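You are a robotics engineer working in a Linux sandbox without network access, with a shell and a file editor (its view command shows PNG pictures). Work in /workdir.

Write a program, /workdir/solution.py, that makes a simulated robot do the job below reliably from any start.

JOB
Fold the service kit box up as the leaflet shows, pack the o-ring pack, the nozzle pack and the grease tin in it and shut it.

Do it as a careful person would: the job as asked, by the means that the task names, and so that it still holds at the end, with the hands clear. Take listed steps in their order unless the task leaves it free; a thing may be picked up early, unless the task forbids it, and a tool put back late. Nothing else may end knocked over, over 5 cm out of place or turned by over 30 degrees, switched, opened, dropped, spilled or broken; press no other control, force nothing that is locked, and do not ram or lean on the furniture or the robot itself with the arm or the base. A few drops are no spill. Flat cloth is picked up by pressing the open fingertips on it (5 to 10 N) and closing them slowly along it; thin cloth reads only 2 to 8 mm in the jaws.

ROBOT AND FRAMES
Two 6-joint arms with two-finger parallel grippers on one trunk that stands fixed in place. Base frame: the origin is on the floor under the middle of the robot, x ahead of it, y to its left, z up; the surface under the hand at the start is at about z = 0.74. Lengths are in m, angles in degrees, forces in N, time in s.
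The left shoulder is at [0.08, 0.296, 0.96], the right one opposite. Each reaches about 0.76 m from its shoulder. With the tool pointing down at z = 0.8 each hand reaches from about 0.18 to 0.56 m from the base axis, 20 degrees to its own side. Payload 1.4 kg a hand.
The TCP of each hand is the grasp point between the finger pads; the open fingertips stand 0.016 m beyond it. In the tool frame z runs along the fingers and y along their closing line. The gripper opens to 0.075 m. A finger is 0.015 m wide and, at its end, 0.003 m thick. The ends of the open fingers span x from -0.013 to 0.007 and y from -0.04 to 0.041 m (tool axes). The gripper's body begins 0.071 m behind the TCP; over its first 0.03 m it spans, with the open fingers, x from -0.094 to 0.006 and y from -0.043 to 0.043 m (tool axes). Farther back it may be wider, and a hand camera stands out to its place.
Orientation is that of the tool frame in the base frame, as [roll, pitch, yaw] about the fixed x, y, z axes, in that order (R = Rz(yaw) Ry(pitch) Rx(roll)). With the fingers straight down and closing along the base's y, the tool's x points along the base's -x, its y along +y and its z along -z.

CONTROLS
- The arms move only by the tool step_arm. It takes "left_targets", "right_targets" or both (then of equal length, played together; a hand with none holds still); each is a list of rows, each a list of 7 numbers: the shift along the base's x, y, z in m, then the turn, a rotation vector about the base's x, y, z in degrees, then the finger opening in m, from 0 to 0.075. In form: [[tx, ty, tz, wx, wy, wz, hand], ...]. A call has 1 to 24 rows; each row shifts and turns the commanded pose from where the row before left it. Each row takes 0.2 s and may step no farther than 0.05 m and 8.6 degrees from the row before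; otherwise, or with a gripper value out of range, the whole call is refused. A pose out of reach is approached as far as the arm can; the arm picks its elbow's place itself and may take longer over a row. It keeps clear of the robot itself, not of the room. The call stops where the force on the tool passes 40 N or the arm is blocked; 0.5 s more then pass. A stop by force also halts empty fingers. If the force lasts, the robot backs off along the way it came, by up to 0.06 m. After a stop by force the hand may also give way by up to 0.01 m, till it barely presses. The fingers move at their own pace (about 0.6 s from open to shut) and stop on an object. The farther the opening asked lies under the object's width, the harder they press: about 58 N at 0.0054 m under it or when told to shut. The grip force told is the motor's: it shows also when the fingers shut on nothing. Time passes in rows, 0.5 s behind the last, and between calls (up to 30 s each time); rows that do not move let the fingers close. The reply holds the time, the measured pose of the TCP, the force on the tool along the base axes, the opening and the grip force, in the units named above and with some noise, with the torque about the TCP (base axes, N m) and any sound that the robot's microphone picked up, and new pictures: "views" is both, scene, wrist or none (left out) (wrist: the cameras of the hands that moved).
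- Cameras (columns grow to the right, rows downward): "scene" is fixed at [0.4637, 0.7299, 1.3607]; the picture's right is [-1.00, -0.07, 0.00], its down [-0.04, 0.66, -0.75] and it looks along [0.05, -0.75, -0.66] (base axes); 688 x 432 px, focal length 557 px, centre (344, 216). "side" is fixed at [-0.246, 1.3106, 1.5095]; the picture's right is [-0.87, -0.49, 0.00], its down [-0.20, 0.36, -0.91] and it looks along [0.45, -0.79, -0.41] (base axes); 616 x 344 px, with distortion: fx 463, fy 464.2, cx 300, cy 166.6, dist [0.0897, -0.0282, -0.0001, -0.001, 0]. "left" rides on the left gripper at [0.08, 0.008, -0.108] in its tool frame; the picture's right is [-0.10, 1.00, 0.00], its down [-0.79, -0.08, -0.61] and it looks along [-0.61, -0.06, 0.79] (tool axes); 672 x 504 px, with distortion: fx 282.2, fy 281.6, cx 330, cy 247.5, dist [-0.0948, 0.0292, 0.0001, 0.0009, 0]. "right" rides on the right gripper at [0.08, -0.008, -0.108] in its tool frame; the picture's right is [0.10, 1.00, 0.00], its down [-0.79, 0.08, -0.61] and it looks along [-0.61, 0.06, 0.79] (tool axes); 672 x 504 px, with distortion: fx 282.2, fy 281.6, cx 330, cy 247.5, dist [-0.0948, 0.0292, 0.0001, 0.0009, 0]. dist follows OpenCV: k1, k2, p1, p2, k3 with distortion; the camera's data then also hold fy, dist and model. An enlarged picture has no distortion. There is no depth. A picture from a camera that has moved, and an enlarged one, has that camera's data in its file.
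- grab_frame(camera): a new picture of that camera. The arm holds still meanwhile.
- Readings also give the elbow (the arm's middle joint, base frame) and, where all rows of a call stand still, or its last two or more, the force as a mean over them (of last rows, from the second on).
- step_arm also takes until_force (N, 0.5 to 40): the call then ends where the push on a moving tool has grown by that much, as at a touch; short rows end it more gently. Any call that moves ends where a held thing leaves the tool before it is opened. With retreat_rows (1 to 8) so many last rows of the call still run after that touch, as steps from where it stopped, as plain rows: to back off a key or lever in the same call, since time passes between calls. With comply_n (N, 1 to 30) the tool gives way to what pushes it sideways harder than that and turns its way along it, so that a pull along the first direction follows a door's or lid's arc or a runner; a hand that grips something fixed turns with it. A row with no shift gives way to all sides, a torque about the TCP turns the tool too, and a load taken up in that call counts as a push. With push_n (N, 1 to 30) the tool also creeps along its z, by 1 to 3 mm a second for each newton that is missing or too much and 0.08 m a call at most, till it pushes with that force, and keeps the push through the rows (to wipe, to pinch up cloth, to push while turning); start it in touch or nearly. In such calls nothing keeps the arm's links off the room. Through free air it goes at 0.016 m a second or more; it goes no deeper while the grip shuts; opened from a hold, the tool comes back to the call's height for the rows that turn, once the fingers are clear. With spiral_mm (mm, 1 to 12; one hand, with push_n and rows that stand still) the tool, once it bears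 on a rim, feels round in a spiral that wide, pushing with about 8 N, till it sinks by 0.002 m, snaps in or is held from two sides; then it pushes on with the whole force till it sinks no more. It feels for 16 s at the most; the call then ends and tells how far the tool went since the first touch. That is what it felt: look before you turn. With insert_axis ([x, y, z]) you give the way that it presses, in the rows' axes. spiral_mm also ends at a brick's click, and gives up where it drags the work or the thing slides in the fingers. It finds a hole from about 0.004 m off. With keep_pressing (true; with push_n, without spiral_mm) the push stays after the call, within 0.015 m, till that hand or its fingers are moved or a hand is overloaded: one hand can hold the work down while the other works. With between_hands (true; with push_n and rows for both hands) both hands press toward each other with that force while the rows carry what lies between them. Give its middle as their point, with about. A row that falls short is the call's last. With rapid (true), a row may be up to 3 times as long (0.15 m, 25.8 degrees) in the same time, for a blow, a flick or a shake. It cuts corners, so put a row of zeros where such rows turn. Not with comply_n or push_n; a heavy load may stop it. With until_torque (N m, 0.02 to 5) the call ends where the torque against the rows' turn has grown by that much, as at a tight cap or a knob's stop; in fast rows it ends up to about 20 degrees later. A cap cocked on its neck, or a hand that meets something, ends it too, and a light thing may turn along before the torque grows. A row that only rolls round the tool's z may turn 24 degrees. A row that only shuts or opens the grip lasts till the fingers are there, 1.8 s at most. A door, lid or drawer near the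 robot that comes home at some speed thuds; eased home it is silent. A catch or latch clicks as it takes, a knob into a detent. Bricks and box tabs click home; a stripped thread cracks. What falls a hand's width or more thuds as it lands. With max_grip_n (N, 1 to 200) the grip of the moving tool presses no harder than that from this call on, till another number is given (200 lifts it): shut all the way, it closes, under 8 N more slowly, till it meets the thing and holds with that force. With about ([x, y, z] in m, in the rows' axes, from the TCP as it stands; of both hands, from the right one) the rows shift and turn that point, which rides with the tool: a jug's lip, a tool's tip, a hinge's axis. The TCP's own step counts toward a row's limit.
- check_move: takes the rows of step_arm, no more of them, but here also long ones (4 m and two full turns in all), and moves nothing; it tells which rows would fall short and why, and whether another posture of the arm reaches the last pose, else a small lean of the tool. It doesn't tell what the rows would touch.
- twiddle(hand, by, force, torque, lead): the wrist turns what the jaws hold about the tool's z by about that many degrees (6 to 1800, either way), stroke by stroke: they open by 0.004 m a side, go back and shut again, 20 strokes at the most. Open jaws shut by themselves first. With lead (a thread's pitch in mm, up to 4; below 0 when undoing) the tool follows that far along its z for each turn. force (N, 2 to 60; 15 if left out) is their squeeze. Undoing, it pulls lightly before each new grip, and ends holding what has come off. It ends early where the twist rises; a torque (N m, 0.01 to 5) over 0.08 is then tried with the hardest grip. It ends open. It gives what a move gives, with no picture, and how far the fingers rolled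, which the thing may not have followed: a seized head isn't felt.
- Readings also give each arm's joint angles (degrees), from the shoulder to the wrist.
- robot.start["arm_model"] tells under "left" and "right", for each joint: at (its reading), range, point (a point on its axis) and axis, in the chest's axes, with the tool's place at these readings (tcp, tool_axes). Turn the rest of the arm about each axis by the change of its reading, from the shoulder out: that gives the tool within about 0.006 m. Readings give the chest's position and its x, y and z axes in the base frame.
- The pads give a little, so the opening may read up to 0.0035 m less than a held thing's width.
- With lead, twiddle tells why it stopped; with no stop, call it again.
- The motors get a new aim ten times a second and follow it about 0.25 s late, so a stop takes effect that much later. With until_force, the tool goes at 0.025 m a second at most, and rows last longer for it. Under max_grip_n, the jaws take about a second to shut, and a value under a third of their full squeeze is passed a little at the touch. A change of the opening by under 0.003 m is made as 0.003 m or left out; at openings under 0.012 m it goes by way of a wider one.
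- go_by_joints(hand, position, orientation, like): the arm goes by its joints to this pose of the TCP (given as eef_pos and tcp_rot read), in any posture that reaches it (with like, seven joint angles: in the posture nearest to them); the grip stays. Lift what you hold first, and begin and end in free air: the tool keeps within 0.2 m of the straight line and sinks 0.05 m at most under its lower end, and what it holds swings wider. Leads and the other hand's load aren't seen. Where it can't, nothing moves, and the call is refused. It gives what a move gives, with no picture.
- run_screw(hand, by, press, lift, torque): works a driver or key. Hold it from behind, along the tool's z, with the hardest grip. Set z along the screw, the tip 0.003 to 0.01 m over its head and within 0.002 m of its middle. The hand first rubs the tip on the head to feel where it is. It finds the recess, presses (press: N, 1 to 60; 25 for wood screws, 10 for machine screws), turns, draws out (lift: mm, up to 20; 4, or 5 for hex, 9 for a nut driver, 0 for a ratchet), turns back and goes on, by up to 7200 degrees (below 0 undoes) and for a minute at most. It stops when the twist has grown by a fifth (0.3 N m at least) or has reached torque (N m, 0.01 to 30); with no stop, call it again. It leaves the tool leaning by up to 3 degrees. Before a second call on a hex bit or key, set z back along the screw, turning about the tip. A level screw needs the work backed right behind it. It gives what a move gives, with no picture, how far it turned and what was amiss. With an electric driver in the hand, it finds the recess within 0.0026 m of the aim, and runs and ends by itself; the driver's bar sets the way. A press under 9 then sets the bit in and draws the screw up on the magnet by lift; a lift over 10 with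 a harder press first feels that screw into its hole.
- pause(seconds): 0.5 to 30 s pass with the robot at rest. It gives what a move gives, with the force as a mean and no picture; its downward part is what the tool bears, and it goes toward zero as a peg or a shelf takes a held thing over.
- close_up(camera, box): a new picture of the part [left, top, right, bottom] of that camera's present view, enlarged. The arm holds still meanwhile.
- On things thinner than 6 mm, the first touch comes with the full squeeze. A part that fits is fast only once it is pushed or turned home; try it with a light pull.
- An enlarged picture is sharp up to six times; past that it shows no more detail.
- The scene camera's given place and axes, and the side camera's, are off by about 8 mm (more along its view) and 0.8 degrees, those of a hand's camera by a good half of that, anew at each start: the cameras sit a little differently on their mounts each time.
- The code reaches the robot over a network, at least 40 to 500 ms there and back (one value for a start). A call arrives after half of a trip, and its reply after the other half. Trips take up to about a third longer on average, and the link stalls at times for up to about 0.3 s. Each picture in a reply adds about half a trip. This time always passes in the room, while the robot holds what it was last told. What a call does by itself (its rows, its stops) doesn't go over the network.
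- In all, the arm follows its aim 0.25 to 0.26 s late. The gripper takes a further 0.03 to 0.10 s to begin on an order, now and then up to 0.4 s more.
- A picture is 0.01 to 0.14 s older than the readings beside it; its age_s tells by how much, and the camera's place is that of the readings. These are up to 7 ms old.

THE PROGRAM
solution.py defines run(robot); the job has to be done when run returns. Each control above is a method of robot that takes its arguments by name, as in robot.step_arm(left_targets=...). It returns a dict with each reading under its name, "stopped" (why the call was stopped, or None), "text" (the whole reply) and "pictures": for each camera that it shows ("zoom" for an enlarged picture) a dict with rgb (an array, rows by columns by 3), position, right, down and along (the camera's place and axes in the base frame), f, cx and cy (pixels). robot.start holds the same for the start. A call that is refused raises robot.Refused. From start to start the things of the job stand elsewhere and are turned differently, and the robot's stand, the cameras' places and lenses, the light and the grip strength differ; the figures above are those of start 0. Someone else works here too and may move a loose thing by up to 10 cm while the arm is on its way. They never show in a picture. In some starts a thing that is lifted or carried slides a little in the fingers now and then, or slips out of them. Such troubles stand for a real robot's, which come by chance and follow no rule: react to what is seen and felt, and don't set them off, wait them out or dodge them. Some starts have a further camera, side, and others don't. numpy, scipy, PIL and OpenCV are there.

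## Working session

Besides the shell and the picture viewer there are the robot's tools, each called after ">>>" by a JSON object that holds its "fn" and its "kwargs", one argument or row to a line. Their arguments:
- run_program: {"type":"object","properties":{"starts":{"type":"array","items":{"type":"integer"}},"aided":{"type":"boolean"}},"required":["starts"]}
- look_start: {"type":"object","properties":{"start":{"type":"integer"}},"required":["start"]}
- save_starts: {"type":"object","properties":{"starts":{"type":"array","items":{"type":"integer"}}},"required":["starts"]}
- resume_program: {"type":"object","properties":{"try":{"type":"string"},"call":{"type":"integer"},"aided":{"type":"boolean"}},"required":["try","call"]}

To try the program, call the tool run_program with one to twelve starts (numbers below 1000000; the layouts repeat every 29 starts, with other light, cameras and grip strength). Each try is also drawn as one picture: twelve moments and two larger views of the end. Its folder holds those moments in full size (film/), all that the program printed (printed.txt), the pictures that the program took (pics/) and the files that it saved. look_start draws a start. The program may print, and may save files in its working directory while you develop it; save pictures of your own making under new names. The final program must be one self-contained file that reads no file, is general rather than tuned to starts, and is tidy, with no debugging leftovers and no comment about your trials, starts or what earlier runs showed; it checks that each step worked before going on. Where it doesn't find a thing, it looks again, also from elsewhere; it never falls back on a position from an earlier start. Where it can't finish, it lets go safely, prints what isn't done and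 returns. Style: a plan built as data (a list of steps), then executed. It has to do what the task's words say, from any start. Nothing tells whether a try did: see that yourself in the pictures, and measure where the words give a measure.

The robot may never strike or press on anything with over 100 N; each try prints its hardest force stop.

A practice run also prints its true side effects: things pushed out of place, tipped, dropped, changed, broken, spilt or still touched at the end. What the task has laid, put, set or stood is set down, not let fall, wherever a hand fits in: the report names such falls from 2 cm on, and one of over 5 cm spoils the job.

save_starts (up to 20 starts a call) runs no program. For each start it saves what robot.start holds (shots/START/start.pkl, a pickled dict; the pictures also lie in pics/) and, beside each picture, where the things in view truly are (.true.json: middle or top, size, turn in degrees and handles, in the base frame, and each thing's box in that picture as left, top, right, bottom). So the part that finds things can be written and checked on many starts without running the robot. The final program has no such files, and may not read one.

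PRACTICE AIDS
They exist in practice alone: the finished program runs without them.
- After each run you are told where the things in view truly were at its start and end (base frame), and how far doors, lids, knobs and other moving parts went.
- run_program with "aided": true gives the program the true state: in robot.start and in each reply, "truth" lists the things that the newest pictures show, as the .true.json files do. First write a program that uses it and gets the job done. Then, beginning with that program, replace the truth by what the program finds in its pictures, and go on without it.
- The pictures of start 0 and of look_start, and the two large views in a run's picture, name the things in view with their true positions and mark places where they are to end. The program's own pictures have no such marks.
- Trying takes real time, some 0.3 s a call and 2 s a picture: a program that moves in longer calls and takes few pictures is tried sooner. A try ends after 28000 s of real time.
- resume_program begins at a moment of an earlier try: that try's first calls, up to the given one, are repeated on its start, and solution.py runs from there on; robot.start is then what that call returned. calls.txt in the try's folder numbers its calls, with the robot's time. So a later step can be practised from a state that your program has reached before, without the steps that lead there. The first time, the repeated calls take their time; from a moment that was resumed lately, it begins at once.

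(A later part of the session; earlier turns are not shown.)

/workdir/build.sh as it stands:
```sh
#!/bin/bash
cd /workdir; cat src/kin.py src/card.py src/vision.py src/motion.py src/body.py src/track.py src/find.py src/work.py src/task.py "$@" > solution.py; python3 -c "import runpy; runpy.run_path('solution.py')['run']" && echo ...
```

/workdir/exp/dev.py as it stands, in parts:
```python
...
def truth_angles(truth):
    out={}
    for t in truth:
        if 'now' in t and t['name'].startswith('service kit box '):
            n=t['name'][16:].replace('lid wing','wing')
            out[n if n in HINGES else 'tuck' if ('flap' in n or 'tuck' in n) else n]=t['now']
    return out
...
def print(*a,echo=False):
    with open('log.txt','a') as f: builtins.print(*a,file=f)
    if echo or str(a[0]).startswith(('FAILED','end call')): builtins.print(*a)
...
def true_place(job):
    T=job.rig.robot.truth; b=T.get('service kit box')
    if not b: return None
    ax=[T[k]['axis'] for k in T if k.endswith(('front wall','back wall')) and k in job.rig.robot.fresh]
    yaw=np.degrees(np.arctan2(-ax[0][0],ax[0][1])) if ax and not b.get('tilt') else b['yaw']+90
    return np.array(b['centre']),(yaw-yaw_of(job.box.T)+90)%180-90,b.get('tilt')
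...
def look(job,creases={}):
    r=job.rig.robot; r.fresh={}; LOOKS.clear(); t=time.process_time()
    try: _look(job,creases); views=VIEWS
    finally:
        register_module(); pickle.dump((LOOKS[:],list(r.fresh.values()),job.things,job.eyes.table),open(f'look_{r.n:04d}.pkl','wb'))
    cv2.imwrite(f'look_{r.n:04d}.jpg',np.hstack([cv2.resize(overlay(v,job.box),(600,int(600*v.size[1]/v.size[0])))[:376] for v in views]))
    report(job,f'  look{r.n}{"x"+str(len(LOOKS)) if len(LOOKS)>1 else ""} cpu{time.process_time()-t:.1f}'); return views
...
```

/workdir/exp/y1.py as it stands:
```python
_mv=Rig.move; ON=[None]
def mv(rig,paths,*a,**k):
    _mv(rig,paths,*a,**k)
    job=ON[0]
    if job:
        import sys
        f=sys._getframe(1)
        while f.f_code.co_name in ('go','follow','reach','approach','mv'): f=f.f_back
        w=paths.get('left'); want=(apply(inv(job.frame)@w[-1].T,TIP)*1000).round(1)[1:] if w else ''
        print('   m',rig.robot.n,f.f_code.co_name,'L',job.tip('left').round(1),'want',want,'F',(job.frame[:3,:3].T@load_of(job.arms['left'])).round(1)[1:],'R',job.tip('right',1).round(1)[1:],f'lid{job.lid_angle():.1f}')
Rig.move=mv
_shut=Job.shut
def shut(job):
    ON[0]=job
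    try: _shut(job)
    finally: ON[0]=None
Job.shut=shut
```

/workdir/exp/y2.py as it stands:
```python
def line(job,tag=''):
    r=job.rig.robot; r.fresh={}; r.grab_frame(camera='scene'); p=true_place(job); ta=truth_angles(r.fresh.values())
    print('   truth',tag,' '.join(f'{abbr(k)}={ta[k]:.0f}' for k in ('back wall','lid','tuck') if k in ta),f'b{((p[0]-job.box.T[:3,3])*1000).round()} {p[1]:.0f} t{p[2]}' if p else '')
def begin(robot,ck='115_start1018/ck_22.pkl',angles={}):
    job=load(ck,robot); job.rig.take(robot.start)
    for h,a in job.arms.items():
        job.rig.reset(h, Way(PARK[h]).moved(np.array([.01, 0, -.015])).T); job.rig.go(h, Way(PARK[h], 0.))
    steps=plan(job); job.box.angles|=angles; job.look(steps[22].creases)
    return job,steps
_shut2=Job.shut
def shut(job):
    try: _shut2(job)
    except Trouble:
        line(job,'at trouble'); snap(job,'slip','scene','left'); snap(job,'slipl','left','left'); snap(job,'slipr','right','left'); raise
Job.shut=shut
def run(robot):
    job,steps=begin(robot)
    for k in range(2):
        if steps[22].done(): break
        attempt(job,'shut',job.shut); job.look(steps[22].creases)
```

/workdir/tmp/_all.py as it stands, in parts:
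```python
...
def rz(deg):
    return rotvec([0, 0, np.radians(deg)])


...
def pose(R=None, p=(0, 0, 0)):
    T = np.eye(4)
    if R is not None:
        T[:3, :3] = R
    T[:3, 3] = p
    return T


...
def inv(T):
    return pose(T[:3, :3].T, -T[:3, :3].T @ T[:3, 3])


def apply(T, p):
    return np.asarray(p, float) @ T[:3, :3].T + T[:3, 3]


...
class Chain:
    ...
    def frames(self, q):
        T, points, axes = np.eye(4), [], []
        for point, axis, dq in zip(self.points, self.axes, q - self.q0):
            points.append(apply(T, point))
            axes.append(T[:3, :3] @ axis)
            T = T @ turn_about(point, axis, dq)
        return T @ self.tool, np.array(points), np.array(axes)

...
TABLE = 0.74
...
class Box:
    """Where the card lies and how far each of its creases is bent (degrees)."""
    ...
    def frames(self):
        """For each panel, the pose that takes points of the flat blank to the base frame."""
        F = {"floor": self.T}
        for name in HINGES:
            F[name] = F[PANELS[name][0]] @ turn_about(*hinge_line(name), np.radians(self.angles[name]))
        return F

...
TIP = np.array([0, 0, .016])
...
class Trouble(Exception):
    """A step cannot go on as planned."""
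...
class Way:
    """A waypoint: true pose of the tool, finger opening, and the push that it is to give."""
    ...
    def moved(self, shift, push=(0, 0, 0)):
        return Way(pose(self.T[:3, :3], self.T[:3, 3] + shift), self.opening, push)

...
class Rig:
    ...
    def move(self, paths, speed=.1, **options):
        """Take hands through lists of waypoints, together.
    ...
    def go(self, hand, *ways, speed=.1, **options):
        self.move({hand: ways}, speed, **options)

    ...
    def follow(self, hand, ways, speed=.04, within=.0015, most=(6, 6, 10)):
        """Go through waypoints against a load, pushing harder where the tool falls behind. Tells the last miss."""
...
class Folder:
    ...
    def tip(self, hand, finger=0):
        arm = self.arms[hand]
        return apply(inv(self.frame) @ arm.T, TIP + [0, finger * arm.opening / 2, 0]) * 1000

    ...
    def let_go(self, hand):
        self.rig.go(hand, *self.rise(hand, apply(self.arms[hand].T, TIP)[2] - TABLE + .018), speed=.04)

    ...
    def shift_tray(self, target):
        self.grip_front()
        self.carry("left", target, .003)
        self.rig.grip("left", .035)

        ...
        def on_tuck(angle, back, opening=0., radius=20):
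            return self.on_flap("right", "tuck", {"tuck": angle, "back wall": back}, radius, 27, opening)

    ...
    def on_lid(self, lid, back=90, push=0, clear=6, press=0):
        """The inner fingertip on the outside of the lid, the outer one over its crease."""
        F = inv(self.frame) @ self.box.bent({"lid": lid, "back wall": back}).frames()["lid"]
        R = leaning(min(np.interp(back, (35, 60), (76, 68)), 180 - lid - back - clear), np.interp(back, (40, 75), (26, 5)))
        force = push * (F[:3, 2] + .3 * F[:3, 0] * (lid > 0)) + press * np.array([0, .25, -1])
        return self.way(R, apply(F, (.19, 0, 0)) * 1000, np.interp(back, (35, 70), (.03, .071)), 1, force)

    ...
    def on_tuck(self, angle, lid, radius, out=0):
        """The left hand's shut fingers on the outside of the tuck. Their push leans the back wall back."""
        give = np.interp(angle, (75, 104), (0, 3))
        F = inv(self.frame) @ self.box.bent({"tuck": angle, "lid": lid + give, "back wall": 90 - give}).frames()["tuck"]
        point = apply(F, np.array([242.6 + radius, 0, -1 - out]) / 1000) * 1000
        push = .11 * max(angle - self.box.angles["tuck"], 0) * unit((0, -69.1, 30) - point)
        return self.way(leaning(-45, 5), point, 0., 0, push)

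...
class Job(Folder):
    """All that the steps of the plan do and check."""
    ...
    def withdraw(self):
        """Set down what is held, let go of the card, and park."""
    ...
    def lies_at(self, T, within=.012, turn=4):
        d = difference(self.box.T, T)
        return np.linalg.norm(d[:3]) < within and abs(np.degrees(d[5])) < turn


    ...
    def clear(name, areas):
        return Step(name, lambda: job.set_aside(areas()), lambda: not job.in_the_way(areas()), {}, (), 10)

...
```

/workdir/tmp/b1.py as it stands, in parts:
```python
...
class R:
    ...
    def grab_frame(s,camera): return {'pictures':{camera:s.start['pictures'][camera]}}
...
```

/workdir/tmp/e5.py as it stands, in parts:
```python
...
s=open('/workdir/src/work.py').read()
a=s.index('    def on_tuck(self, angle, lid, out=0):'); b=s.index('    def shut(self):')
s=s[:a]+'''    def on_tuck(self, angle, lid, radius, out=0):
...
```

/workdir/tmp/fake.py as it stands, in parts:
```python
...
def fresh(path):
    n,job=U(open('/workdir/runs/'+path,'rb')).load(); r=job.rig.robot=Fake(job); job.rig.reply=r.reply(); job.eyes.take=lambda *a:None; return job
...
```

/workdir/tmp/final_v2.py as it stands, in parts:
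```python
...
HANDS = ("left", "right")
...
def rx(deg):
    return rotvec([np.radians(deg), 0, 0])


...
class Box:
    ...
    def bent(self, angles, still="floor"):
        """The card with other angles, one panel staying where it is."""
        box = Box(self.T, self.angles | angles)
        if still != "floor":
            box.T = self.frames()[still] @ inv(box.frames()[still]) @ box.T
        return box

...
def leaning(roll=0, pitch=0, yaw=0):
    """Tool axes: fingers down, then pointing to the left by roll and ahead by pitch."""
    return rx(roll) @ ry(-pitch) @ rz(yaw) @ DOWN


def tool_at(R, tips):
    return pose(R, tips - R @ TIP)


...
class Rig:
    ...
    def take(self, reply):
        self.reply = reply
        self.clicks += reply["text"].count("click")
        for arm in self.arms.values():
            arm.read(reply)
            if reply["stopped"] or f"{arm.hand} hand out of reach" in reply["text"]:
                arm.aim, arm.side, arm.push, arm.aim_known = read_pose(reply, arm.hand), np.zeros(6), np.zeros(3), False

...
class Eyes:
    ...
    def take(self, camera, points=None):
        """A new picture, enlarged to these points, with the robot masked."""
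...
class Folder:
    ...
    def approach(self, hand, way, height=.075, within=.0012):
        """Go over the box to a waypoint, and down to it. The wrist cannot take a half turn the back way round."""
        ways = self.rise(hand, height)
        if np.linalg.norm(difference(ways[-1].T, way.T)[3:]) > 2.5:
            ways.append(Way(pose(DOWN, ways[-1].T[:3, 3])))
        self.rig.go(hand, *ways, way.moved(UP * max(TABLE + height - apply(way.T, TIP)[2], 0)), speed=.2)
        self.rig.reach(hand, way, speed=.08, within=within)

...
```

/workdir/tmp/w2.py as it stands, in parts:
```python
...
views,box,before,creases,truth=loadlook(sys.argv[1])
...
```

View /workdir/tmp/s.png

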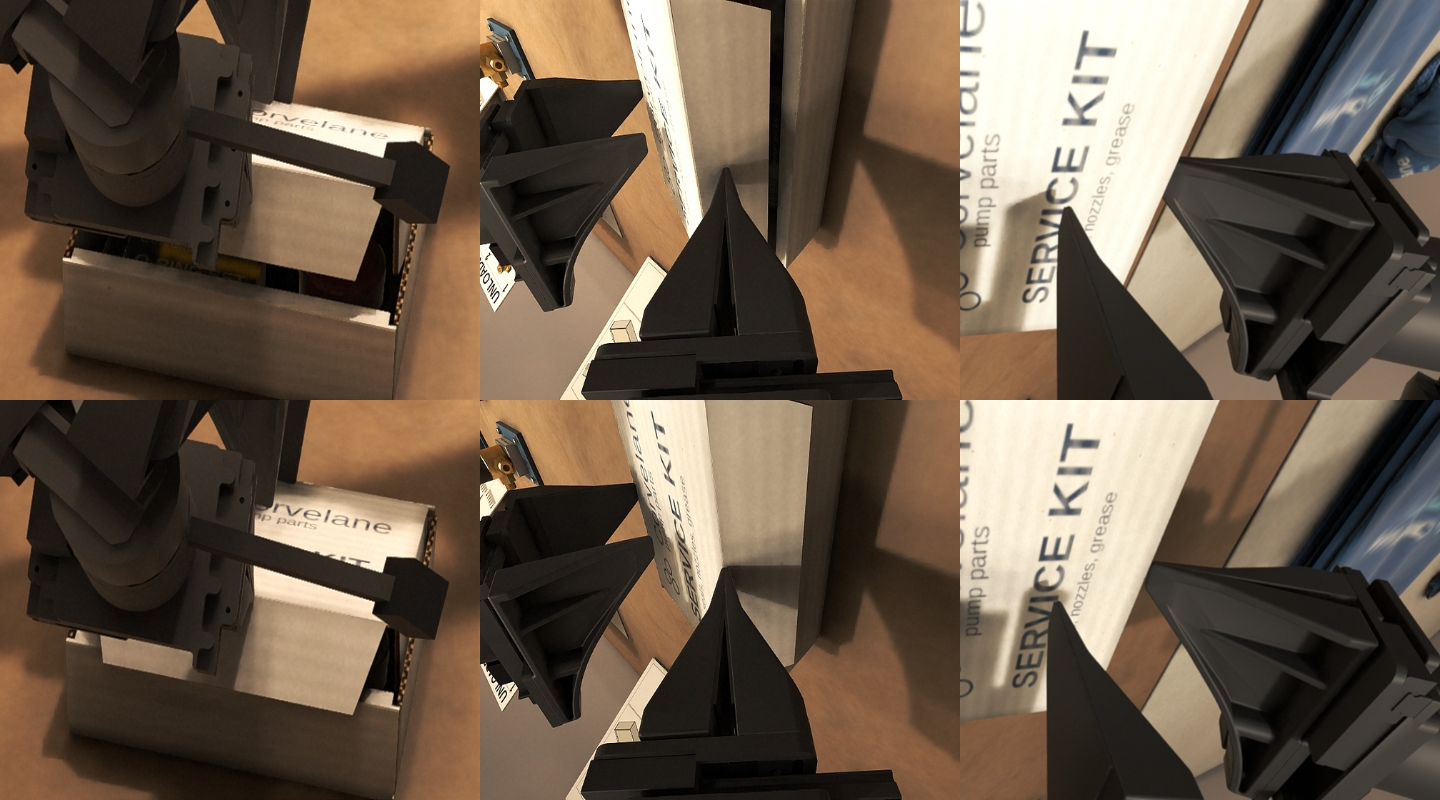

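```bash
cd /workdir && cat > exp/y4.py <<'E'
TRUE=[None]; TRACE=[]
def state(job):
    r=job.rig.robot; r.fresh={}; r.grab_frame(camera='scene'); ta=truth_angles(r.fresh.values())
    if not all(k in ta for k in ('back wall','lid','tuck')): r.grab_frame(camera='left'); ta=truth_angles(r.fresh.values())
    if not all(k in ta for k in ('lid','tuck')): return '?'
    T=TRUE[0].copy(); p=true_place(job)
    if p: T[1,3]=p[0][1]-.0005
    F=Box(T,job.box.angles|{k:ta[k] for k in ('back wall','lid','tuck') if k in ta}).frames()['tuck']
    x,_,z=apply(inv(F)@job.arms['left'].T,TIP)*1000
    return f"{ta.get('back wall',0):.0f}/{ta['lid']:.0f}/{ta['tuck']:.0f}r{x-242.6:.0f}"
P0=dict(first=23,r=23,over=98,hold=102,speed=.03,stages=((66,23),(70,24),(74,24),(78,19)),dl=(0,0),dr=(0,0),follow0=True,finish=False,most=(3,5,2),within=.002)
P=dict(P0)
_on_tuck=Job.on_tuck; _on_lid=Job.on_lid; _lid_angle=Job.lid_angle
Job.on_tuck=lambda s,*a,**k:(lambda w:w.moved(np.r_[0,P['dl']]/1000,w.push))(_on_tuck(s,*a,**k))
Job.on_lid=lambda s,*a,**k:(lambda w:w.moved(np.r_[0,P['dr']]/1000,w.push))(_on_lid(s,*a,**k))
def lid_angle(s):
    _,y,z=s.tip('right',1)-np.r_[0,P['dr']]
    return np.degrees(np.arctan2(y+69.1,z-46.4))+1.5
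Job.lid_angle=lid_angle
def tuck_in(self):
    T=TRACE
    angle, lid, here = self.box.angles["tuck"], self.lid_angle(), Way(self.arms["left"].T, 0.)
    self.rig.go("left", here, here.moved(-.04 * here.T[:3, 2]),
                self.on_tuck(angle, lid, P['first'], 25), self.on_tuck(angle, lid, P['first'], 5))
    T.append(f'({lid:.0f})'+state(self))
    bending = [self.on_tuck(a, lid + 1, r) for a,r in np.linspace((angle,P['first']), (P['over'],P['r']), 5)]
    self.rig.go("left", *bending, speed=P['speed']); T.append(state(self))
    if P['follow0']: self.rig.follow("left", bending[-1:], .03, P['within'], P['most']); T.append(state(self))
    for lid, radius in P['stages']:
        way = self.on_tuck(P['hold'], lid, radius)
        self.rig.move({"left": [way], "right": [self.on_lid(lid, 90, 0, -2, 15)]}, .03)
        if apply(self.arms["left"].T, TIP)[1] < apply(way.T, TIP)[1] - .006:
            T.append(f'[{lid}]'+state(self)); raise Trouble("slipped")
        self.rig.follow("left", [way], .03, P['within'], P['most']); T.append(f'[{lid}]'+state(self))
    if not P['finish']: raise Trouble('stop')
    self.rig.go("right", *[self.on_lid(a, 90, 0, -1, 15) for a in (81, 84)], speed=.04); T.append(state(self))
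    if self.lid_angle() < 79:
        raise Trouble("the tuck does not go in behind the front wall")
    self.rig.go("left", Way(self.arms["left"].T, 0.), self.on_tuck(90, 74, 22, 30))
    self.rig.go("right", self.on_lid(90, 90, 0, 0, 12), self.on_lid(90, 90, 0, 5, 10), speed=.04)
    self.let_go("right"); T.append(state(self))
    self.box.angles |= {"lid": 93, "back wall": 89, "tuck": 86}
Job.tuck_in=tuck_in; Job.shut=_shut
def trial(job,steps,tag,**more):
    P.clear(); P.update(P0|more); TRACE.clear(); TRUE[0]=job.box.T.copy(); a=job.box.angles
    before=f"{a['back wall']:.0f}/{a['lid']:.0f}/{a['tuck']:.0f}"
    try: job.shut(); end='done'
    except job.rig.troubles as e: end=str(e)[:30]; job.withdraw()
    print('T',tag,{k:v for k,v in more.items() if k in ('dl','dr')},before,' '.join(TRACE),end)
    job.look(steps[22].creases)
    if not job.lies_at(pose(rz(-90),(.36,.025,TABLE)),.016,4): job.shift_tray(pose(rz(-90),(.36,.025,TABLE))); job.look()
S3=((66,23),(70,24))
E
cat > exp/z.py <<'E'
def run(robot):
    job,steps=begin(robot)
    A=dict(stages=S3); B=dict(first=29,r=25,over=104,hold=104,speed=.06,stages=((66,25),(70,25)))
    trial(job,steps,'A',**A,dl=(3.5,0),dr=(3.5,0))
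    trial(job,steps,'A',**A)
    trial(job,steps,'A',**A,dl=(3.5,0),dr=(3.5,0))
    trial(job,steps,'B',**B,dl=(3.5,0),dr=(3.5,0))
    trial(job,steps,'B',**B)
    trial(job,steps,'B',**B,dl=(-3.5,-3),dr=(-3.5,2))
E
./build.sh exp/dev.py exp/y1.py exp/y2.py exp/y4.py exp/z.py
```

```text
built
```

>>> {"fn": "resume_program", "kwargs": {
  "try": "114_start1018",
  "call": 723,
  "aided": true
}}

```text
start 1018: the program ran to its end; ended at 1822 s after 245 calls; force stops 0; side effects: none; picture: runs/121_start1018/film.png
truly, at the start (base frame, m): service kit box middle [0.327, -0.046, 0.741], turned -109.0 degrees; o-ring pack middle [0.439, 0.233, 0.749], turned -180.0 degrees; service kit box inside top [0.329, -0.047, 0.743], turned -109.0 degrees; nozzle pack middle [0.336, -0.227, 0.749], turned -179.0 degrees; grease tin middle [0.62, -0.26, 0.749], turned -155.0 degrees; service kit box left side middle [0.363, 0.057, 0.741], turned to 0.0 degrees (shut 90.0, open 0.0); service kit box left front ear middle [0.274, 0.088, 0.741], turned to -0.0 degrees (shut 90.0, open 0.0); service kit box right back ear middle [0.378, -0.179, 0.741], turned to 0.0 degrees (shut 90.0, open 0.0); service kit box right side middle [0.292, -0.149, 0.741], turned to 0.0 degrees (shut 90.0, open 0.0); service kit box front wall middle [0.241, -0.016, 0.741], turned to -0.0 degrees (shut 90.0, open 0.0); service kit box left back ear middle [0.449, 0.027, 0.741], turned to 0.0 degrees (shut 90.0, open 0.0); service kit box wall top middle [0.216, -0.008, 0.741], turned to -0.0 degrees (shut 90.0, open 0.0); service kit box inner wall middle [0.192, 0.001, 0.741], turned to -0.0 degrees (shut 90.0, open 0.0); service kit box right lid wing middle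 [0.466, -0.199, 0.741], turned to 0.0 degrees (shut 90.0, open 0.0); service kit box back wall middle [0.414, -0.076, 0.741], turned to -0.0 degrees (shut 90.0, open 0.0); service kit box right front ear middle [0.203, -0.118, 0.741], turned to -0.0 degrees (shut 90.0, open 0.0)
truly, at the end (base frame, m): service kit box middle [0.354, 0.026, 0.741], turned 180.0 degrees; o-ring pack middle [0.385, 0.05, 0.752], turned 180.0 degrees; service kit box inside top [0.354, 0.024, 0.743], turned 180.0 degrees; nozzle pack middle [0.38, -0.002, 0.752], turned 180.0 degrees; grease tin middle [0.306, 0.021, 0.752], turned -154.0 degrees; service kit box lid flap middle [0.354, -0.029, 0.908], turned to 61.6 degrees (shut 90.0, open 0.0); service kit box right lid wing middle [0.271, -0.042, 0.839], turned to 87.0 degrees (shut 90.0, open 0.0); service kit box lid middle [0.354, -0.059, 0.84], turned to 49.8 degrees (shut 90.0, open 0.0); service kit box wall top middle [0.354, 0.092, 0.787], turned to 84.1 degrees (shut 90.0, open 0.0); service kit box right front ear middle [0.296, 0.092, 0.765], turned to 89.6 degrees (shut 90.0, open 0.0); service kit box front wall middle [0.354, 0.095, 0.764], turned to 89.4 degrees (shut 90.0, open 0.0); service kit box inner wall middle [0.354, 0.088, 0.765], turned to 95.0 degrees (shut 90.0, open 0.0); service kit box right back ear middle [0.293, -0.041, 0.764], turned to 88.4 degrees (shut 90.0, open 0.0); service kit box left lid wing middle [0.437, -0.042, 0.839], turned to 87.0 degrees (shut 90.0, open 0.0); service kit box back wall middle [0.354, -0.058, 0.759], turned to 51.5 degrees (shut 90.0, open 0.0); service kit box right side middle [0.267, 0.026, 0.764], turned to 88.9 degrees (shut 90.0, open 0.0)
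truly, parts that move: service kit box left side turns from 90 (shut) to 0 (open) degrees: 0 at the start, 0 to 89 on the way, 88.9 at the end; service kit box left front ear turns from 90 (shut) to 0 (open) degrees: -0 at the start, -0 to -0 on the way, -0 at the end; service kit box right back ear turns from 90 (shut) to 0 (open) degrees: 0 at the start, 0 to 98.2 on the way, 88.4 at the end; service kit box right side turns from 90 (shut) to 0 (open) degrees: 0 at the start, 0 to 88.9 on the way, 88.9 at the end; service kit box front wall turns from 90 (shut) to 0 (open) degrees: -0 at the start, -0 to 90.4 on the way, 89.4 at the end; service kit box left back ear turns from 90 (shut) to 0 (open) degrees: 0 at the start, 0 to 101.7 on the way, 88.5 at the end; service kit box wall top turns from 90 (shut) to 0 (open) degrees: -0 at the start, -0 to 84.1 on the way, 84.1 at the end; service kit box inner wall turns from 90 (shut) to 0 (open) degrees: -0 at the start, -0 to 97.8 on the way, 95 at the end
```

```bash
cd /workdir; cut -c1-260 runs/121_start1018/log.txt | grep -v "^  look"; grep "^  look" runs/121_start1018/log.txt | cut -c1-60,130-
```

```text
T A {'dl': (3.5, 0), 'dr': (3.5, 0)} 32/0/59 (60)91/82/53r-24 91/82/53r-26 91/82/53r-24 [66]91/82/53r-13 [70]91/82/53r-11 slipped
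T A {} 52/48/59 (60)91/84/48r-25 91/84/48r-30 91/84/48r-25 [66]91/84/48r-22 slipped
T A {'dl': (3.5, 0), 'dr': (3.5, 0)} 53/48/58 (60)91/84/47r-24 91/84/47r-29 91/84/47r-25 [66]91/84/47r-17 [70]91/84/47r-15 slipped
T B {'dl': (3.5, 0), 'dr': (3.5, 0)} 53/49/47 (59)91/84/46r-21 91/84/46r-29 91/84/46r-24 [66]91/84/46r-21 slipped
T B {} 49/52/52 (60)91/83/49r-23 91/83/49r-32 91/83/49r-23 [66]91/83/49r-23 slipped
T B {'dl': (-3.5, -3), 'dr': (-3.5, 2)} 52/50/58 (62)91/67/54r15 85/78/97r9 85/78/102r3 [66]85/78/103r12 [70]86/80/106r18 stop
  look759 cpu2.4 t1445 trust0.86 box[360.5  32.4] -88.4 FW=99 RW=88 || off[-5.5  0.6] 0.1 true: IW=98 RFE=90
  look813x3 cpu19.8 t1528 trust0.75 box[360.3  34.9] -88.2 F94 RBE=89 RW=87 || off[-6.3  0.1] -0.1 true: T=53 IW=96 RFE=90
  look846 cpu2.3 t1587 trust0.77 box[360.3  36.2] -88.1 FW=8RBE=89 RW=87 || off[-6.3  0.8] -0.2 true: T=53 IW=96 RFE=90
  look881 cpu2.6 t1640 trust0.75 box[359.5  39.7] -88.0 FW=8RBE=89 RW=87 || off[-6.5  0.3] 0.2 true: T=53 IW=96 RFE=90
  look913 cpu2.6 t1692 trust0.78 box[359.5  41. ] -88.0 FW=8RBE=89 RW=87 || off[-6.5  1. ] -0.3 true: IW=95 RFE=90
  look928 cpu0.5 t1716 trust0.77 box[360.4  24.9] -89.9 FW=8RBE=90 RW=87 || off[-6.4  1.1] -0.1 true: IW=96 RFE=90
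  look959 cpu2.6 t1764 trust0.78 box[360.4  26.2] -89.9 FW=8RBE=90 RW=87 || off[-6.4  0.8] -0.1 true: T=54 RFE=90
  look997 cpu2.4 t1821 trust0.81 box[360.9  24.7] -90.0 FW=8RBE=89 RW=87 || off[-6.9  1.3] 0.0 true: RFE=90
```

```bash
cd /workdir && ls tmp/final*; diff tmp/final_v1.py tmp/final_v2.py | grep -n -i "on_lid\|lid_angle\|slipped" | cut -c1-170; cat > exp/y5.py <<'E'
P0.update(back=0,press=15,lid0=60,fy=.25)
def on_lid(self, lid, back=90, push=0, clear=6, press=0):
    F = inv(self.frame) @ self.box.bent({"lid": lid, "back wall": back}).frames()["lid"]
    R = leaning(min(np.interp(back, (35, 60), (76, 68)), 180 - lid - back - clear), np.interp(back, (40, 75), (26, 5)))
    if press==15: press=P['press']
    force = push * (F[:3, 2] + .3 * F[:3, 0] * (lid > 0)) + np.array([0, 3.75*(press>0)*P['fy']/.25, -press])
    return self.way(R, apply(F, (.19-P['back']/1000, 0, 0)) * 1000, np.interp(back, (35, 70), (.03, .071)), 1, force)
_on_lid=on_lid
def rr(job):
    _,y,z=job.tip('right',1); _,y2,z2=job.tip('right',-1); return f'R{np.hypot(y+69.1,z-46.4):.1f}o{y2:.1f},{z2:.1f}'
def lower_lid(self):
    lid, back = self.box.angles["lid"], self.box.angles["back wall"]; L=P['lid0']
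    start = self.on_lid(lid, back - 5)
    behind = tool_at(rx(-35) @ start.T[:3, :3], apply(start.T, TIP) - .055 * start.T[:3, 2] - (0, .022, 0))
    self.approach("right", Way(behind, start.opening), .12, .004)
    self.rig.go("right", start, self.on_lid(lid, back))
    self.rig.go("right", *[self.on_lid(lid, b, 1.7) for b in np.linspace(back, 90, 8)[1:]], speed=.08)
    for a in [a for a in (20, 38, 48) if a > lid] + [L-2]:
        self.rig.follow("right", [self.on_lid(a, 90, 2.8)], .05, .003, (3, 3, 3))
    self.box.angles |= {"lid": L, "back wall": 90}
    TRACE.append(rr(self)+':'+state(self).split('r')[0])
    if np.abs(self.tip("left") - (0, 62, 46)).max() > 9:
        raise Trouble("the tray has slipped from under the left hand")
    self.rig.go("right", self.on_lid(L, 90, 2, 0), self.on_lid(L, 90, 0, -2, 15), speed=.03)
    TRACE.append(rr(self)+':'+state(self).split('r')[0])
    if P.get('snap'): cv2.imwrite(f"p_{self.rig.robot.n}.jpg",np.hstack([self.eyes.take(h).rgb[...,::-1] for h in HANDS]))
    if self.lid_angle() > 72:
        raise Trouble("the lid has gone down ahead of the tuck")
Job.lower_lid=lower_lid
E
cat > exp/z.py <<'E'
def run(robot):
    job,steps=begin(robot)
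    A=dict(stages=S3,snap=1)
    trial(job,steps,'b0p9',**A,press=9,dl=(3.5,0),dr=(3.5,0))
    trial(job,steps,'b0p9',**A,press=9)
    trial(job,steps,'b2p9',**A,press=9,back=2)
    trial(job,steps,'b2p15',**A,back=2)
    trial(job,steps,'b4p9',**A,press=9,back=4)
    trial(job,steps,'b4p15',**A,back=4)
    trial(job,steps,'b6p9',**A,press=9,back=6)
    trial(job,steps,'b8p9',**A,press=9,back=8)
E
./build.sh exp/dev.py exp/y1.py exp/y2.py exp/y4.py exp/y5.py exp/z.py
```

```text
tmp/final_v1.py
tmp/final_v2.py
26:<             self.rig.move({"left": [self.on_tuck(102, lid, radius)], "right": [self.on_lid(lid, 90, 0, -2, 15)]}, .03)
31:>             self.rig.move({"left": [way], "right": [self.on_lid(lid, 90, 0, -2, 15)]}, .03)
33:>                 raise Trouble("the fingertip has slipped off the tuck")
built
```

>>> {"fn": "resume_program", "kwargs": {
  "try": "114_start1018",
  "call": 723,
  "aided": true
}}

```text
start 1018: the program ran to its end; ended at 1964 s after 376 calls; force stops 0; side effects: none; picture: runs/122_start1018/film.png
truly, at the start (base frame, m): service kit box middle [0.327, -0.046, 0.741], turned -109.0 degrees; o-ring pack middle [0.439, 0.233, 0.749], turned -180.0 degrees; service kit box inside top [0.329, -0.047, 0.743], turned -109.0 degrees; nozzle pack middle [0.336, -0.227, 0.749], turned -179.0 degrees; grease tin middle [0.62, -0.26, 0.749], turned -155.0 degrees; service kit box left side middle [0.363, 0.057, 0.741], turned to 0.0 degrees (shut 90.0, open 0.0); service kit box left front ear middle [0.274, 0.088, 0.741], turned to -0.0 degrees (shut 90.0, open 0.0); service kit box right back ear middle [0.378, -0.179, 0.741], turned to 0.0 degrees (shut 90.0, open 0.0); service kit box right side middle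 [0.292, -0.149, 0.741], turned to 0.0 degrees (shut 90.0, open 0.0); service kit box front wall middle [0.241, -0.016, 0.741], turned to -0.0 degrees (shut 90.0, open 0.0); service kit box left back ear middle [0.449, 0.027, 0.741], turned to 0.0 degrees (shut 90.0, open 0.0); service kit box wall top middle [0.216, -0.008, 0.741], turned to -0.0 degrees (shut 90.0, open 0.0); service kit box inner wall middle [0.192, 0.001, 0.741], turned to -0.0 degrees (shut 90.0, open 0.0); service kit box right lid wing middle [0.466, -0.199, 0.741], turned to 0.0 degrees (shut 90.0, open 0.0); service kit box back wall middle [0.414, -0.076, 0.741], turned to -0.0 degrees (shut 90.0, open 0.0); service kit box right front ear middle [0.203, -0.118, 0.741], turned to -0.0 degrees (shut 90.0, open 0.0)
truly, at the end (base frame, m): service kit box middle [0.351, 0.033, 0.741], turned -180.0 degrees; o-ring pack middle [0.382, 0.057, 0.752], turned -180.0 degrees; service kit box inside top [0.351, 0.031, 0.743], turned -180.0 degrees; nozzle pack middle [0.378, 0.004, 0.752], turned -180.0 degrees; grease tin middle [0.304, 0.027, 0.752], turned -154.0 degrees; service kit box lid flap middle [0.352, -0.021, 0.908], turned to 61.3 degrees (shut 90.0, open 0.0); service kit box wall top middle [0.351, 0.099, 0.787], turned to 83.7 degrees (shut 90.0, open 0.0); service kit box right lid wing middle [0.269, -0.035, 0.839], turned to 86.9 degrees (shut 90.0, open 0.0); service kit box lid middle [0.352, -0.051, 0.84], turned to 49.9 degrees (shut 90.0, open 0.0); service kit box right front ear middle [0.292, 0.098, 0.765], turned to 89.6 degrees (shut 90.0, open 0.0); service kit box front wall middle [0.351, 0.102, 0.764], turned to 89.4 degrees (shut 90.0, open 0.0); service kit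 box inner wall middle [0.351, 0.095, 0.765], turned to 95.3 degrees (shut 90.0, open 0.0); service kit box right side middle [0.264, 0.032, 0.764], turned to 88.9 degrees (shut 90.0, open 0.0); service kit box right back ear middle [0.29, -0.034, 0.764], turned to 88.4 degrees (shut 90.0, open 0.0); service kit box left lid wing middle [0.435, -0.034, 0.839], turned to 87.1 degrees (shut 90.0, open 0.0); service kit box back wall middle [0.352, -0.05, 0.759], turned to 51.7 degrees (shut 90.0, open 0.0)
truly, parts that move: service kit box left side turns from 90 (shut) to 0 (open) degrees: 0 at the start, 0 to 88.9 on the way, 88.9 at the end; service kit box left front ear turns from 90 (shut) to 0 (open) degrees: -0 at the start, -0 to -0 on the way, -0 at the end; service kit box right back ear turns from 90 (shut) to 0 (open) degrees: 0 at the start, 0 to 91.9 on the way, 88.4 at the end; service kit box right side turns from 90 (shut) to 0 (open) degrees: 0 at the start, 0 to 88.9 on the way, 88.9 at the end; service kit box front wall turns from 90 (shut) to 0 (open) degrees: -0 at the start, -0 to 90.5 on the way, 89.4 at the end; service kit box left back ear turns from 90 (shut) to 0 (open) degrees: 0 at the start, 0 to 95.9 on the way, 88.5 at the end; service kit box wall top turns from 90 (shut) to 0 (open) degrees: -0 at the start, -0 to 83.7 on the way, 83.7 at the end; service kit box inner wall turns from 90 (shut) to 0 (open) degrees: -0 at the start, -0 to 97.8 on the way, 95.3 at the end
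```

```bash
cd /workdir; cut -c1-300 runs/122_start1018/log.txt | grep -v "^  look"; ls runs/122_start1018/p_*
```

```text
T b0p9 {'dl': (3.5, 0), 'dr': (3.5, 0)} 32/1/59 R80.6o-64.2,56.9:90/59/59 R80.9o-59.8,50.7:91/68/59 (59)91/68/59r5 90/71/60r3 91/71/60r-3 [66]91/77/60r-4 [70]91/79/60r-7 slipped
T b0p9 {} 51/46/62 R77.9o-67.9,58.1:83/67/60 R81.8o-58.8,51.2:91/68/60 (60)91/75/58r-10 91/76/58r-14 91/76/58r-12 [66]91/78/58r-9 [70]91/82/58r-7 stop
T b2p9 {} 52/48/61 R75.6o-69.1,55.4:83/68/58 R79.6o-61.2,50.1:91/68/58 (59)91/71/58r-2 91/71/58r-8 91/71/58r-4 [66]91/76/58r-6 [70]91/80/58r-9 slipped
T b2p15 {} 51/48/62 R76.3o-68.5,55.1:83/68/58 R77.8o-62.3,48.8:91/68/58 (60)91/76/56r-12 91/76/56r-16 91/77/56r-15 [66]91/77/56r-7 [70]91/81/56r-11 slipped
T b4p9 {} 52/48/60 R74.3o-70.0,53.8:83/68/57 R78.2o-62.5,49.4:91/68/57 (59)91/68/57r2 90/72/57r-3 91/71/57r-5 [66]91/75/57r-8 slipped
T b4p15 {} 52/48/61 R73.6o-71.4,54.8:83/68/57 R74.5o-65.4,48.1:91/61/57 (60)91/61/57r19 89/67/94r13 87/72/70r3 [66]86/81/67r-1 [70]86/83/61r2 stop
T b6p9 {} 50/51/60 R72.3o-72.0,53.2:83/68/60 R76.4o-64.5,49.2:91/61/60 (59)91/61/60r15 90/67/94r10 86/73/68r2 [66]86/81/65r1 [70]86/84/59r2 stop
T b8p9 {} 50/52/58 R67.9o-76.1,51.6:83/68/59 R71.7o-67.9,45.8:90/58/59 (60)90/58/59r24 90/58/105r28 90/58/103r27 [66]84/72/99r23 [70]85/75/100r23 stop
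runs/122_start1018/p_1012.jpg
runs/122_start1018/p_1053.jpg
runs/122_start1018/p_1097.jpg
runs/122_start1018/p_780.jpg
runs/122_start1018/p_830.jpg
runs/122_start1018/p_875.jpg
runs/122_start1018/p_933.jpg
runs/122_start1018/p_973.jpg
```

```bash
cd /workdir && python3 - <<'E'
import cv2, numpy as np
rows=[cv2.imread(f'/workdir/runs/122_start1018/p_{n}.jpg') for n in (780,1097)]
cv2.imwrite('/workdir/tmp/s.png',np.vstack(rows))
E
cat > exp/z.py <<'E'
def run(robot):
    job,steps=begin(robot)
    A=dict(stages=S3,snap=1)
    trial(job,steps,'b6p15',**A,back=6)
    trial(job,steps,'b8p15',**A,back=8)
    trial(job,steps,'b10p15',**A,back=10)
    trial(job,steps,'b10p11',**A,press=11,back=10)
    trial(job,steps,'b13p11',**A,press=11,back=13)
    trial(job,steps,'b13p15',**A,back=13)
E
./build.sh exp/dev.py exp/y1.py exp/y2.py exp/y4.py exp/y5.py exp/z.py
```

```text
built
```

View /workdir/tmp/s.png

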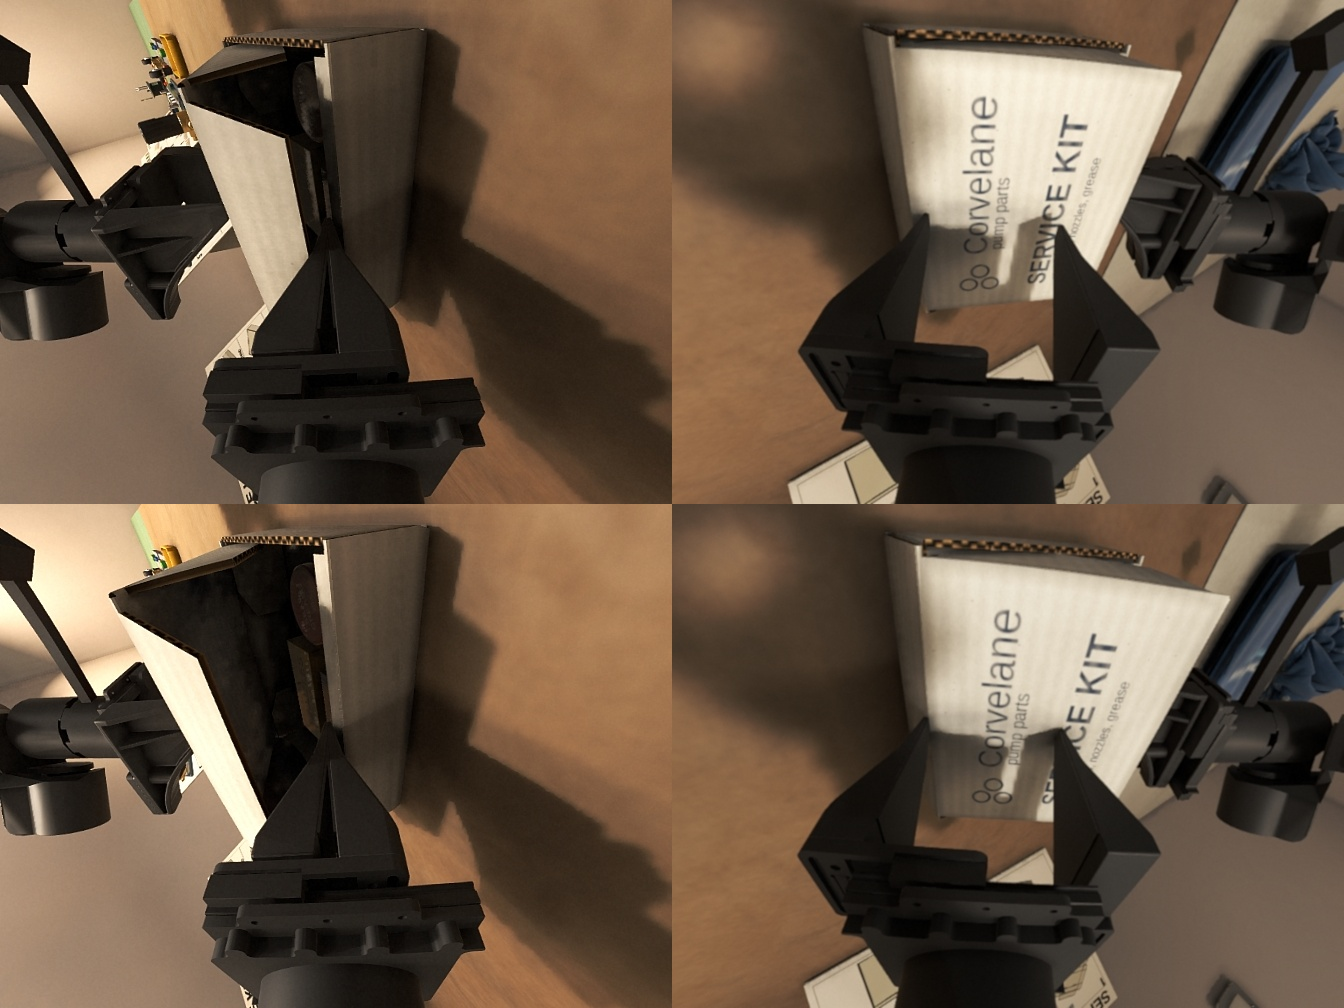

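>>> {"fn": "resume_program", "kwargs": {
  "try": "114_start1018",
  "call": 723,
  "aided": true
}}

```text
start 1018: the program ran to its end; ended at 1828 s after 253 calls; force stops 0; side effects: none; picture: runs/123_start1018/film.png
truly, at the start (base frame, m): service kit box middle [0.327, -0.046, 0.741], turned -109.0 degrees; o-ring pack middle [0.439, 0.233, 0.749], turned -180.0 degrees; service kit box inside top [0.329, -0.047, 0.743], turned -109.0 degrees; nozzle pack middle [0.336, -0.227, 0.749], turned -179.0 degrees; grease tin middle [0.62, -0.26, 0.749], turned -155.0 degrees; service kit box left side middle [0.363, 0.057, 0.741], turned to 0.0 degrees (shut 90.0, open 0.0); service kit box left front ear middle [0.274, 0.088, 0.741], turned to -0.0 degrees (shut 90.0, open 0.0); service kit box right back ear middle [0.378, -0.179, 0.741], turned to 0.0 degrees (shut 90.0, open 0.0); service kit box right side middle [0.292, -0.149, 0.741], turned to 0.0 degrees (shut 90.0, open 0.0); service kit box front wall middle [0.241, -0.016, 0.741], turned to -0.0 degrees (shut 90.0, open 0.0); service kit box left back ear middle [0.449, 0.027, 0.741], turned to 0.0 degrees (shut 90.0, open 0.0); service kit box wall top middle [0.216, -0.008, 0.741], turned to -0.0 degrees (shut 90.0, open 0.0); service kit box inner wall middle [0.192, 0.001, 0.741], turned to -0.0 degrees (shut 90.0, open 0.0); service kit box right lid wing middle [0.466, -0.199, 0.741], turned to 0.0 degrees (shut 90.0, open 0.0); service kit box back wall middle [0.414, -0.076, 0.741], turned to -0.0 degrees (shut 90.0, open 0.0); service kit box right front ear middle [0.203, -0.118, 0.741], turned to -0.0 degrees (shut 90.0, open 0.0)
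truly, at the end (base frame, m): service kit box middle [0.345, 0.037, 0.741], turned -177.0 degrees; o-ring pack middle [0.375, 0.062, 0.752], turned -179.0 degrees; service kit box inside top [0.345, 0.035, 0.743], turned -177.0 degrees; nozzle pack middle [0.372, 0.006, 0.752], turned -178.0 degrees; grease tin middle [0.297, 0.028, 0.752], turned -153.0 degrees; service kit box wall top middle [0.342, 0.103, 0.787], turned to 87.0 degrees (shut 90.0, open 0.0); service kit box right lid wing middle [0.266, -0.031, 0.838], turned to 87.4 degrees (shut 90.0, open 0.0); service kit box lid flap middle [0.348, -0.012, 0.909], turned to 49.4 degrees (shut 90.0, open 0.0); service kit box lid middle [0.349, -0.044, 0.839], turned to 52.6 degrees (shut 90.0, open 0.0); service kit box right front ear middle [0.284, 0.1, 0.764], turned to 89.6 degrees (shut 90.0, open 0.0); service kit box front wall middle [0.342, 0.106, 0.764], turned to 89.3 degrees (shut 90.0, open 0.0); service kit box inner wall middle [0.343, 0.099, 0.765], turned to 92.0 degrees (shut 90.0, open 0.0); service kit box right back ear middle [0.287, -0.032, 0.764], turned to 88.3 degrees (shut 90.0, open 0.0); service kit box back wall middle [0.349, -0.046, 0.759], turned to 51.9 degrees (shut 90.0, open 0.0); service kit box right side middle [0.259, 0.033, 0.764], turned to 89.0 degrees (shut 90.0, open 0.0); service kit box left lid wing middle [0.431, -0.023, 0.838], turned to 87.4 degrees (shut 90.0, open 0.0)
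truly, parts that move: service kit box left side turns from 90 (shut) to 0 (open) degrees: 0 at the start, 0 to 89.1 on the way, 89 at the end; service kit box left front ear turns from 90 (shut) to 0 (open) degrees: -0 at the start, -0 to -0 on the way, -0 at the end; service kit box right back ear turns from 90 (shut) to 0 (open) degrees: 0 at the start, 0 to 100.4 on the way, 88.3 at the end; service kit box right side turns from 90 (shut) to 0 (open) degrees: 0 at the start, 0 to 89.1 on the way, 89 at the end; service kit box front wall turns from 90 (shut) to 0 (open) degrees: -0 at the start, -0 to 90.3 on the way, 89.3 at the end; service kit box left back ear turns from 90 (shut) to 0 (open) degrees: 0 at the start, 0 to 98.9 on the way, 88.3 at the end; service kit box wall top turns from 90 (shut) to 0 (open) degrees: -0 at the start, -0 to 87.1 on the way, 87 at the end; service kit box inner wall turns from 90 (shut) to 0 (open) degrees: -0 at the start, -0 to 97.8 on the way, 92 at the end
```

```bash
cd /workdir; cut -c1-300 runs/123_start1018/log.txt | grep -v "^  look"; ls runs/123_start1018/p_*
```

```text
T b6p15 {} 32/1/59 R71.6o-72.7,53.6:90/58/59 R61.5o-73.0,31.7:87/73/53 (71)87/87/45r4 87/87/44r-7 87/87/44r-3 [66]90/85/39r-25 slipped
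T b8p15 {} 50/53/49 R70.0o-74.2,52.4:83/68/53 R70.4o-68.8,45.4:90/58/53 (60)90/57/53r26 90/58/106r31 90/58/101r29 [66]84/72/98r22 [70]85/75/98r24 stop
T b10p15 {} 50/54/61 R67.9o-75.9,51.1:83/68/61 R60.9o-73.5,30.9:85/75/61 (71)87/87/44r6 87/87/43r-5 87/87/42r-1 [66]90/85/40r-22 slipped
T b10p11 {} 53/51/55 R65.8o-76.2,51.3:83/68/50 R59.3o-75.5,30.2:85/76/46 (71)86/80/49r17 86/84/59r8 86/84/58r5 [66]90/82/52r-15 slipped
T b13p11 {} 52/52/56 R65.8o-78.1,49.6:83/68/52 R57.7o-77.1,29.7:85/76/53 (70)86/81/49r12 86/84/57r3 86/84/57r5 [66]89/82/52r-16 slipped
T b13p15 {} 52/52/45 R63.5o-79.8,48.8:83/66/52 R57.5o-76.9,29.2:85/74/52 (72)87/87/43r-1 87/87/42r-16 87/88/42r-5 [66]90/85/38r-30 slipped
runs/123_start1018/p_781.jpg
runs/123_start1018/p_823.jpg
runs/123_start1018/p_865.jpg
runs/123_start1018/p_910.jpg
runs/123_start1018/p_945.jpg
runs/123_start1018/p_983.jpg
```

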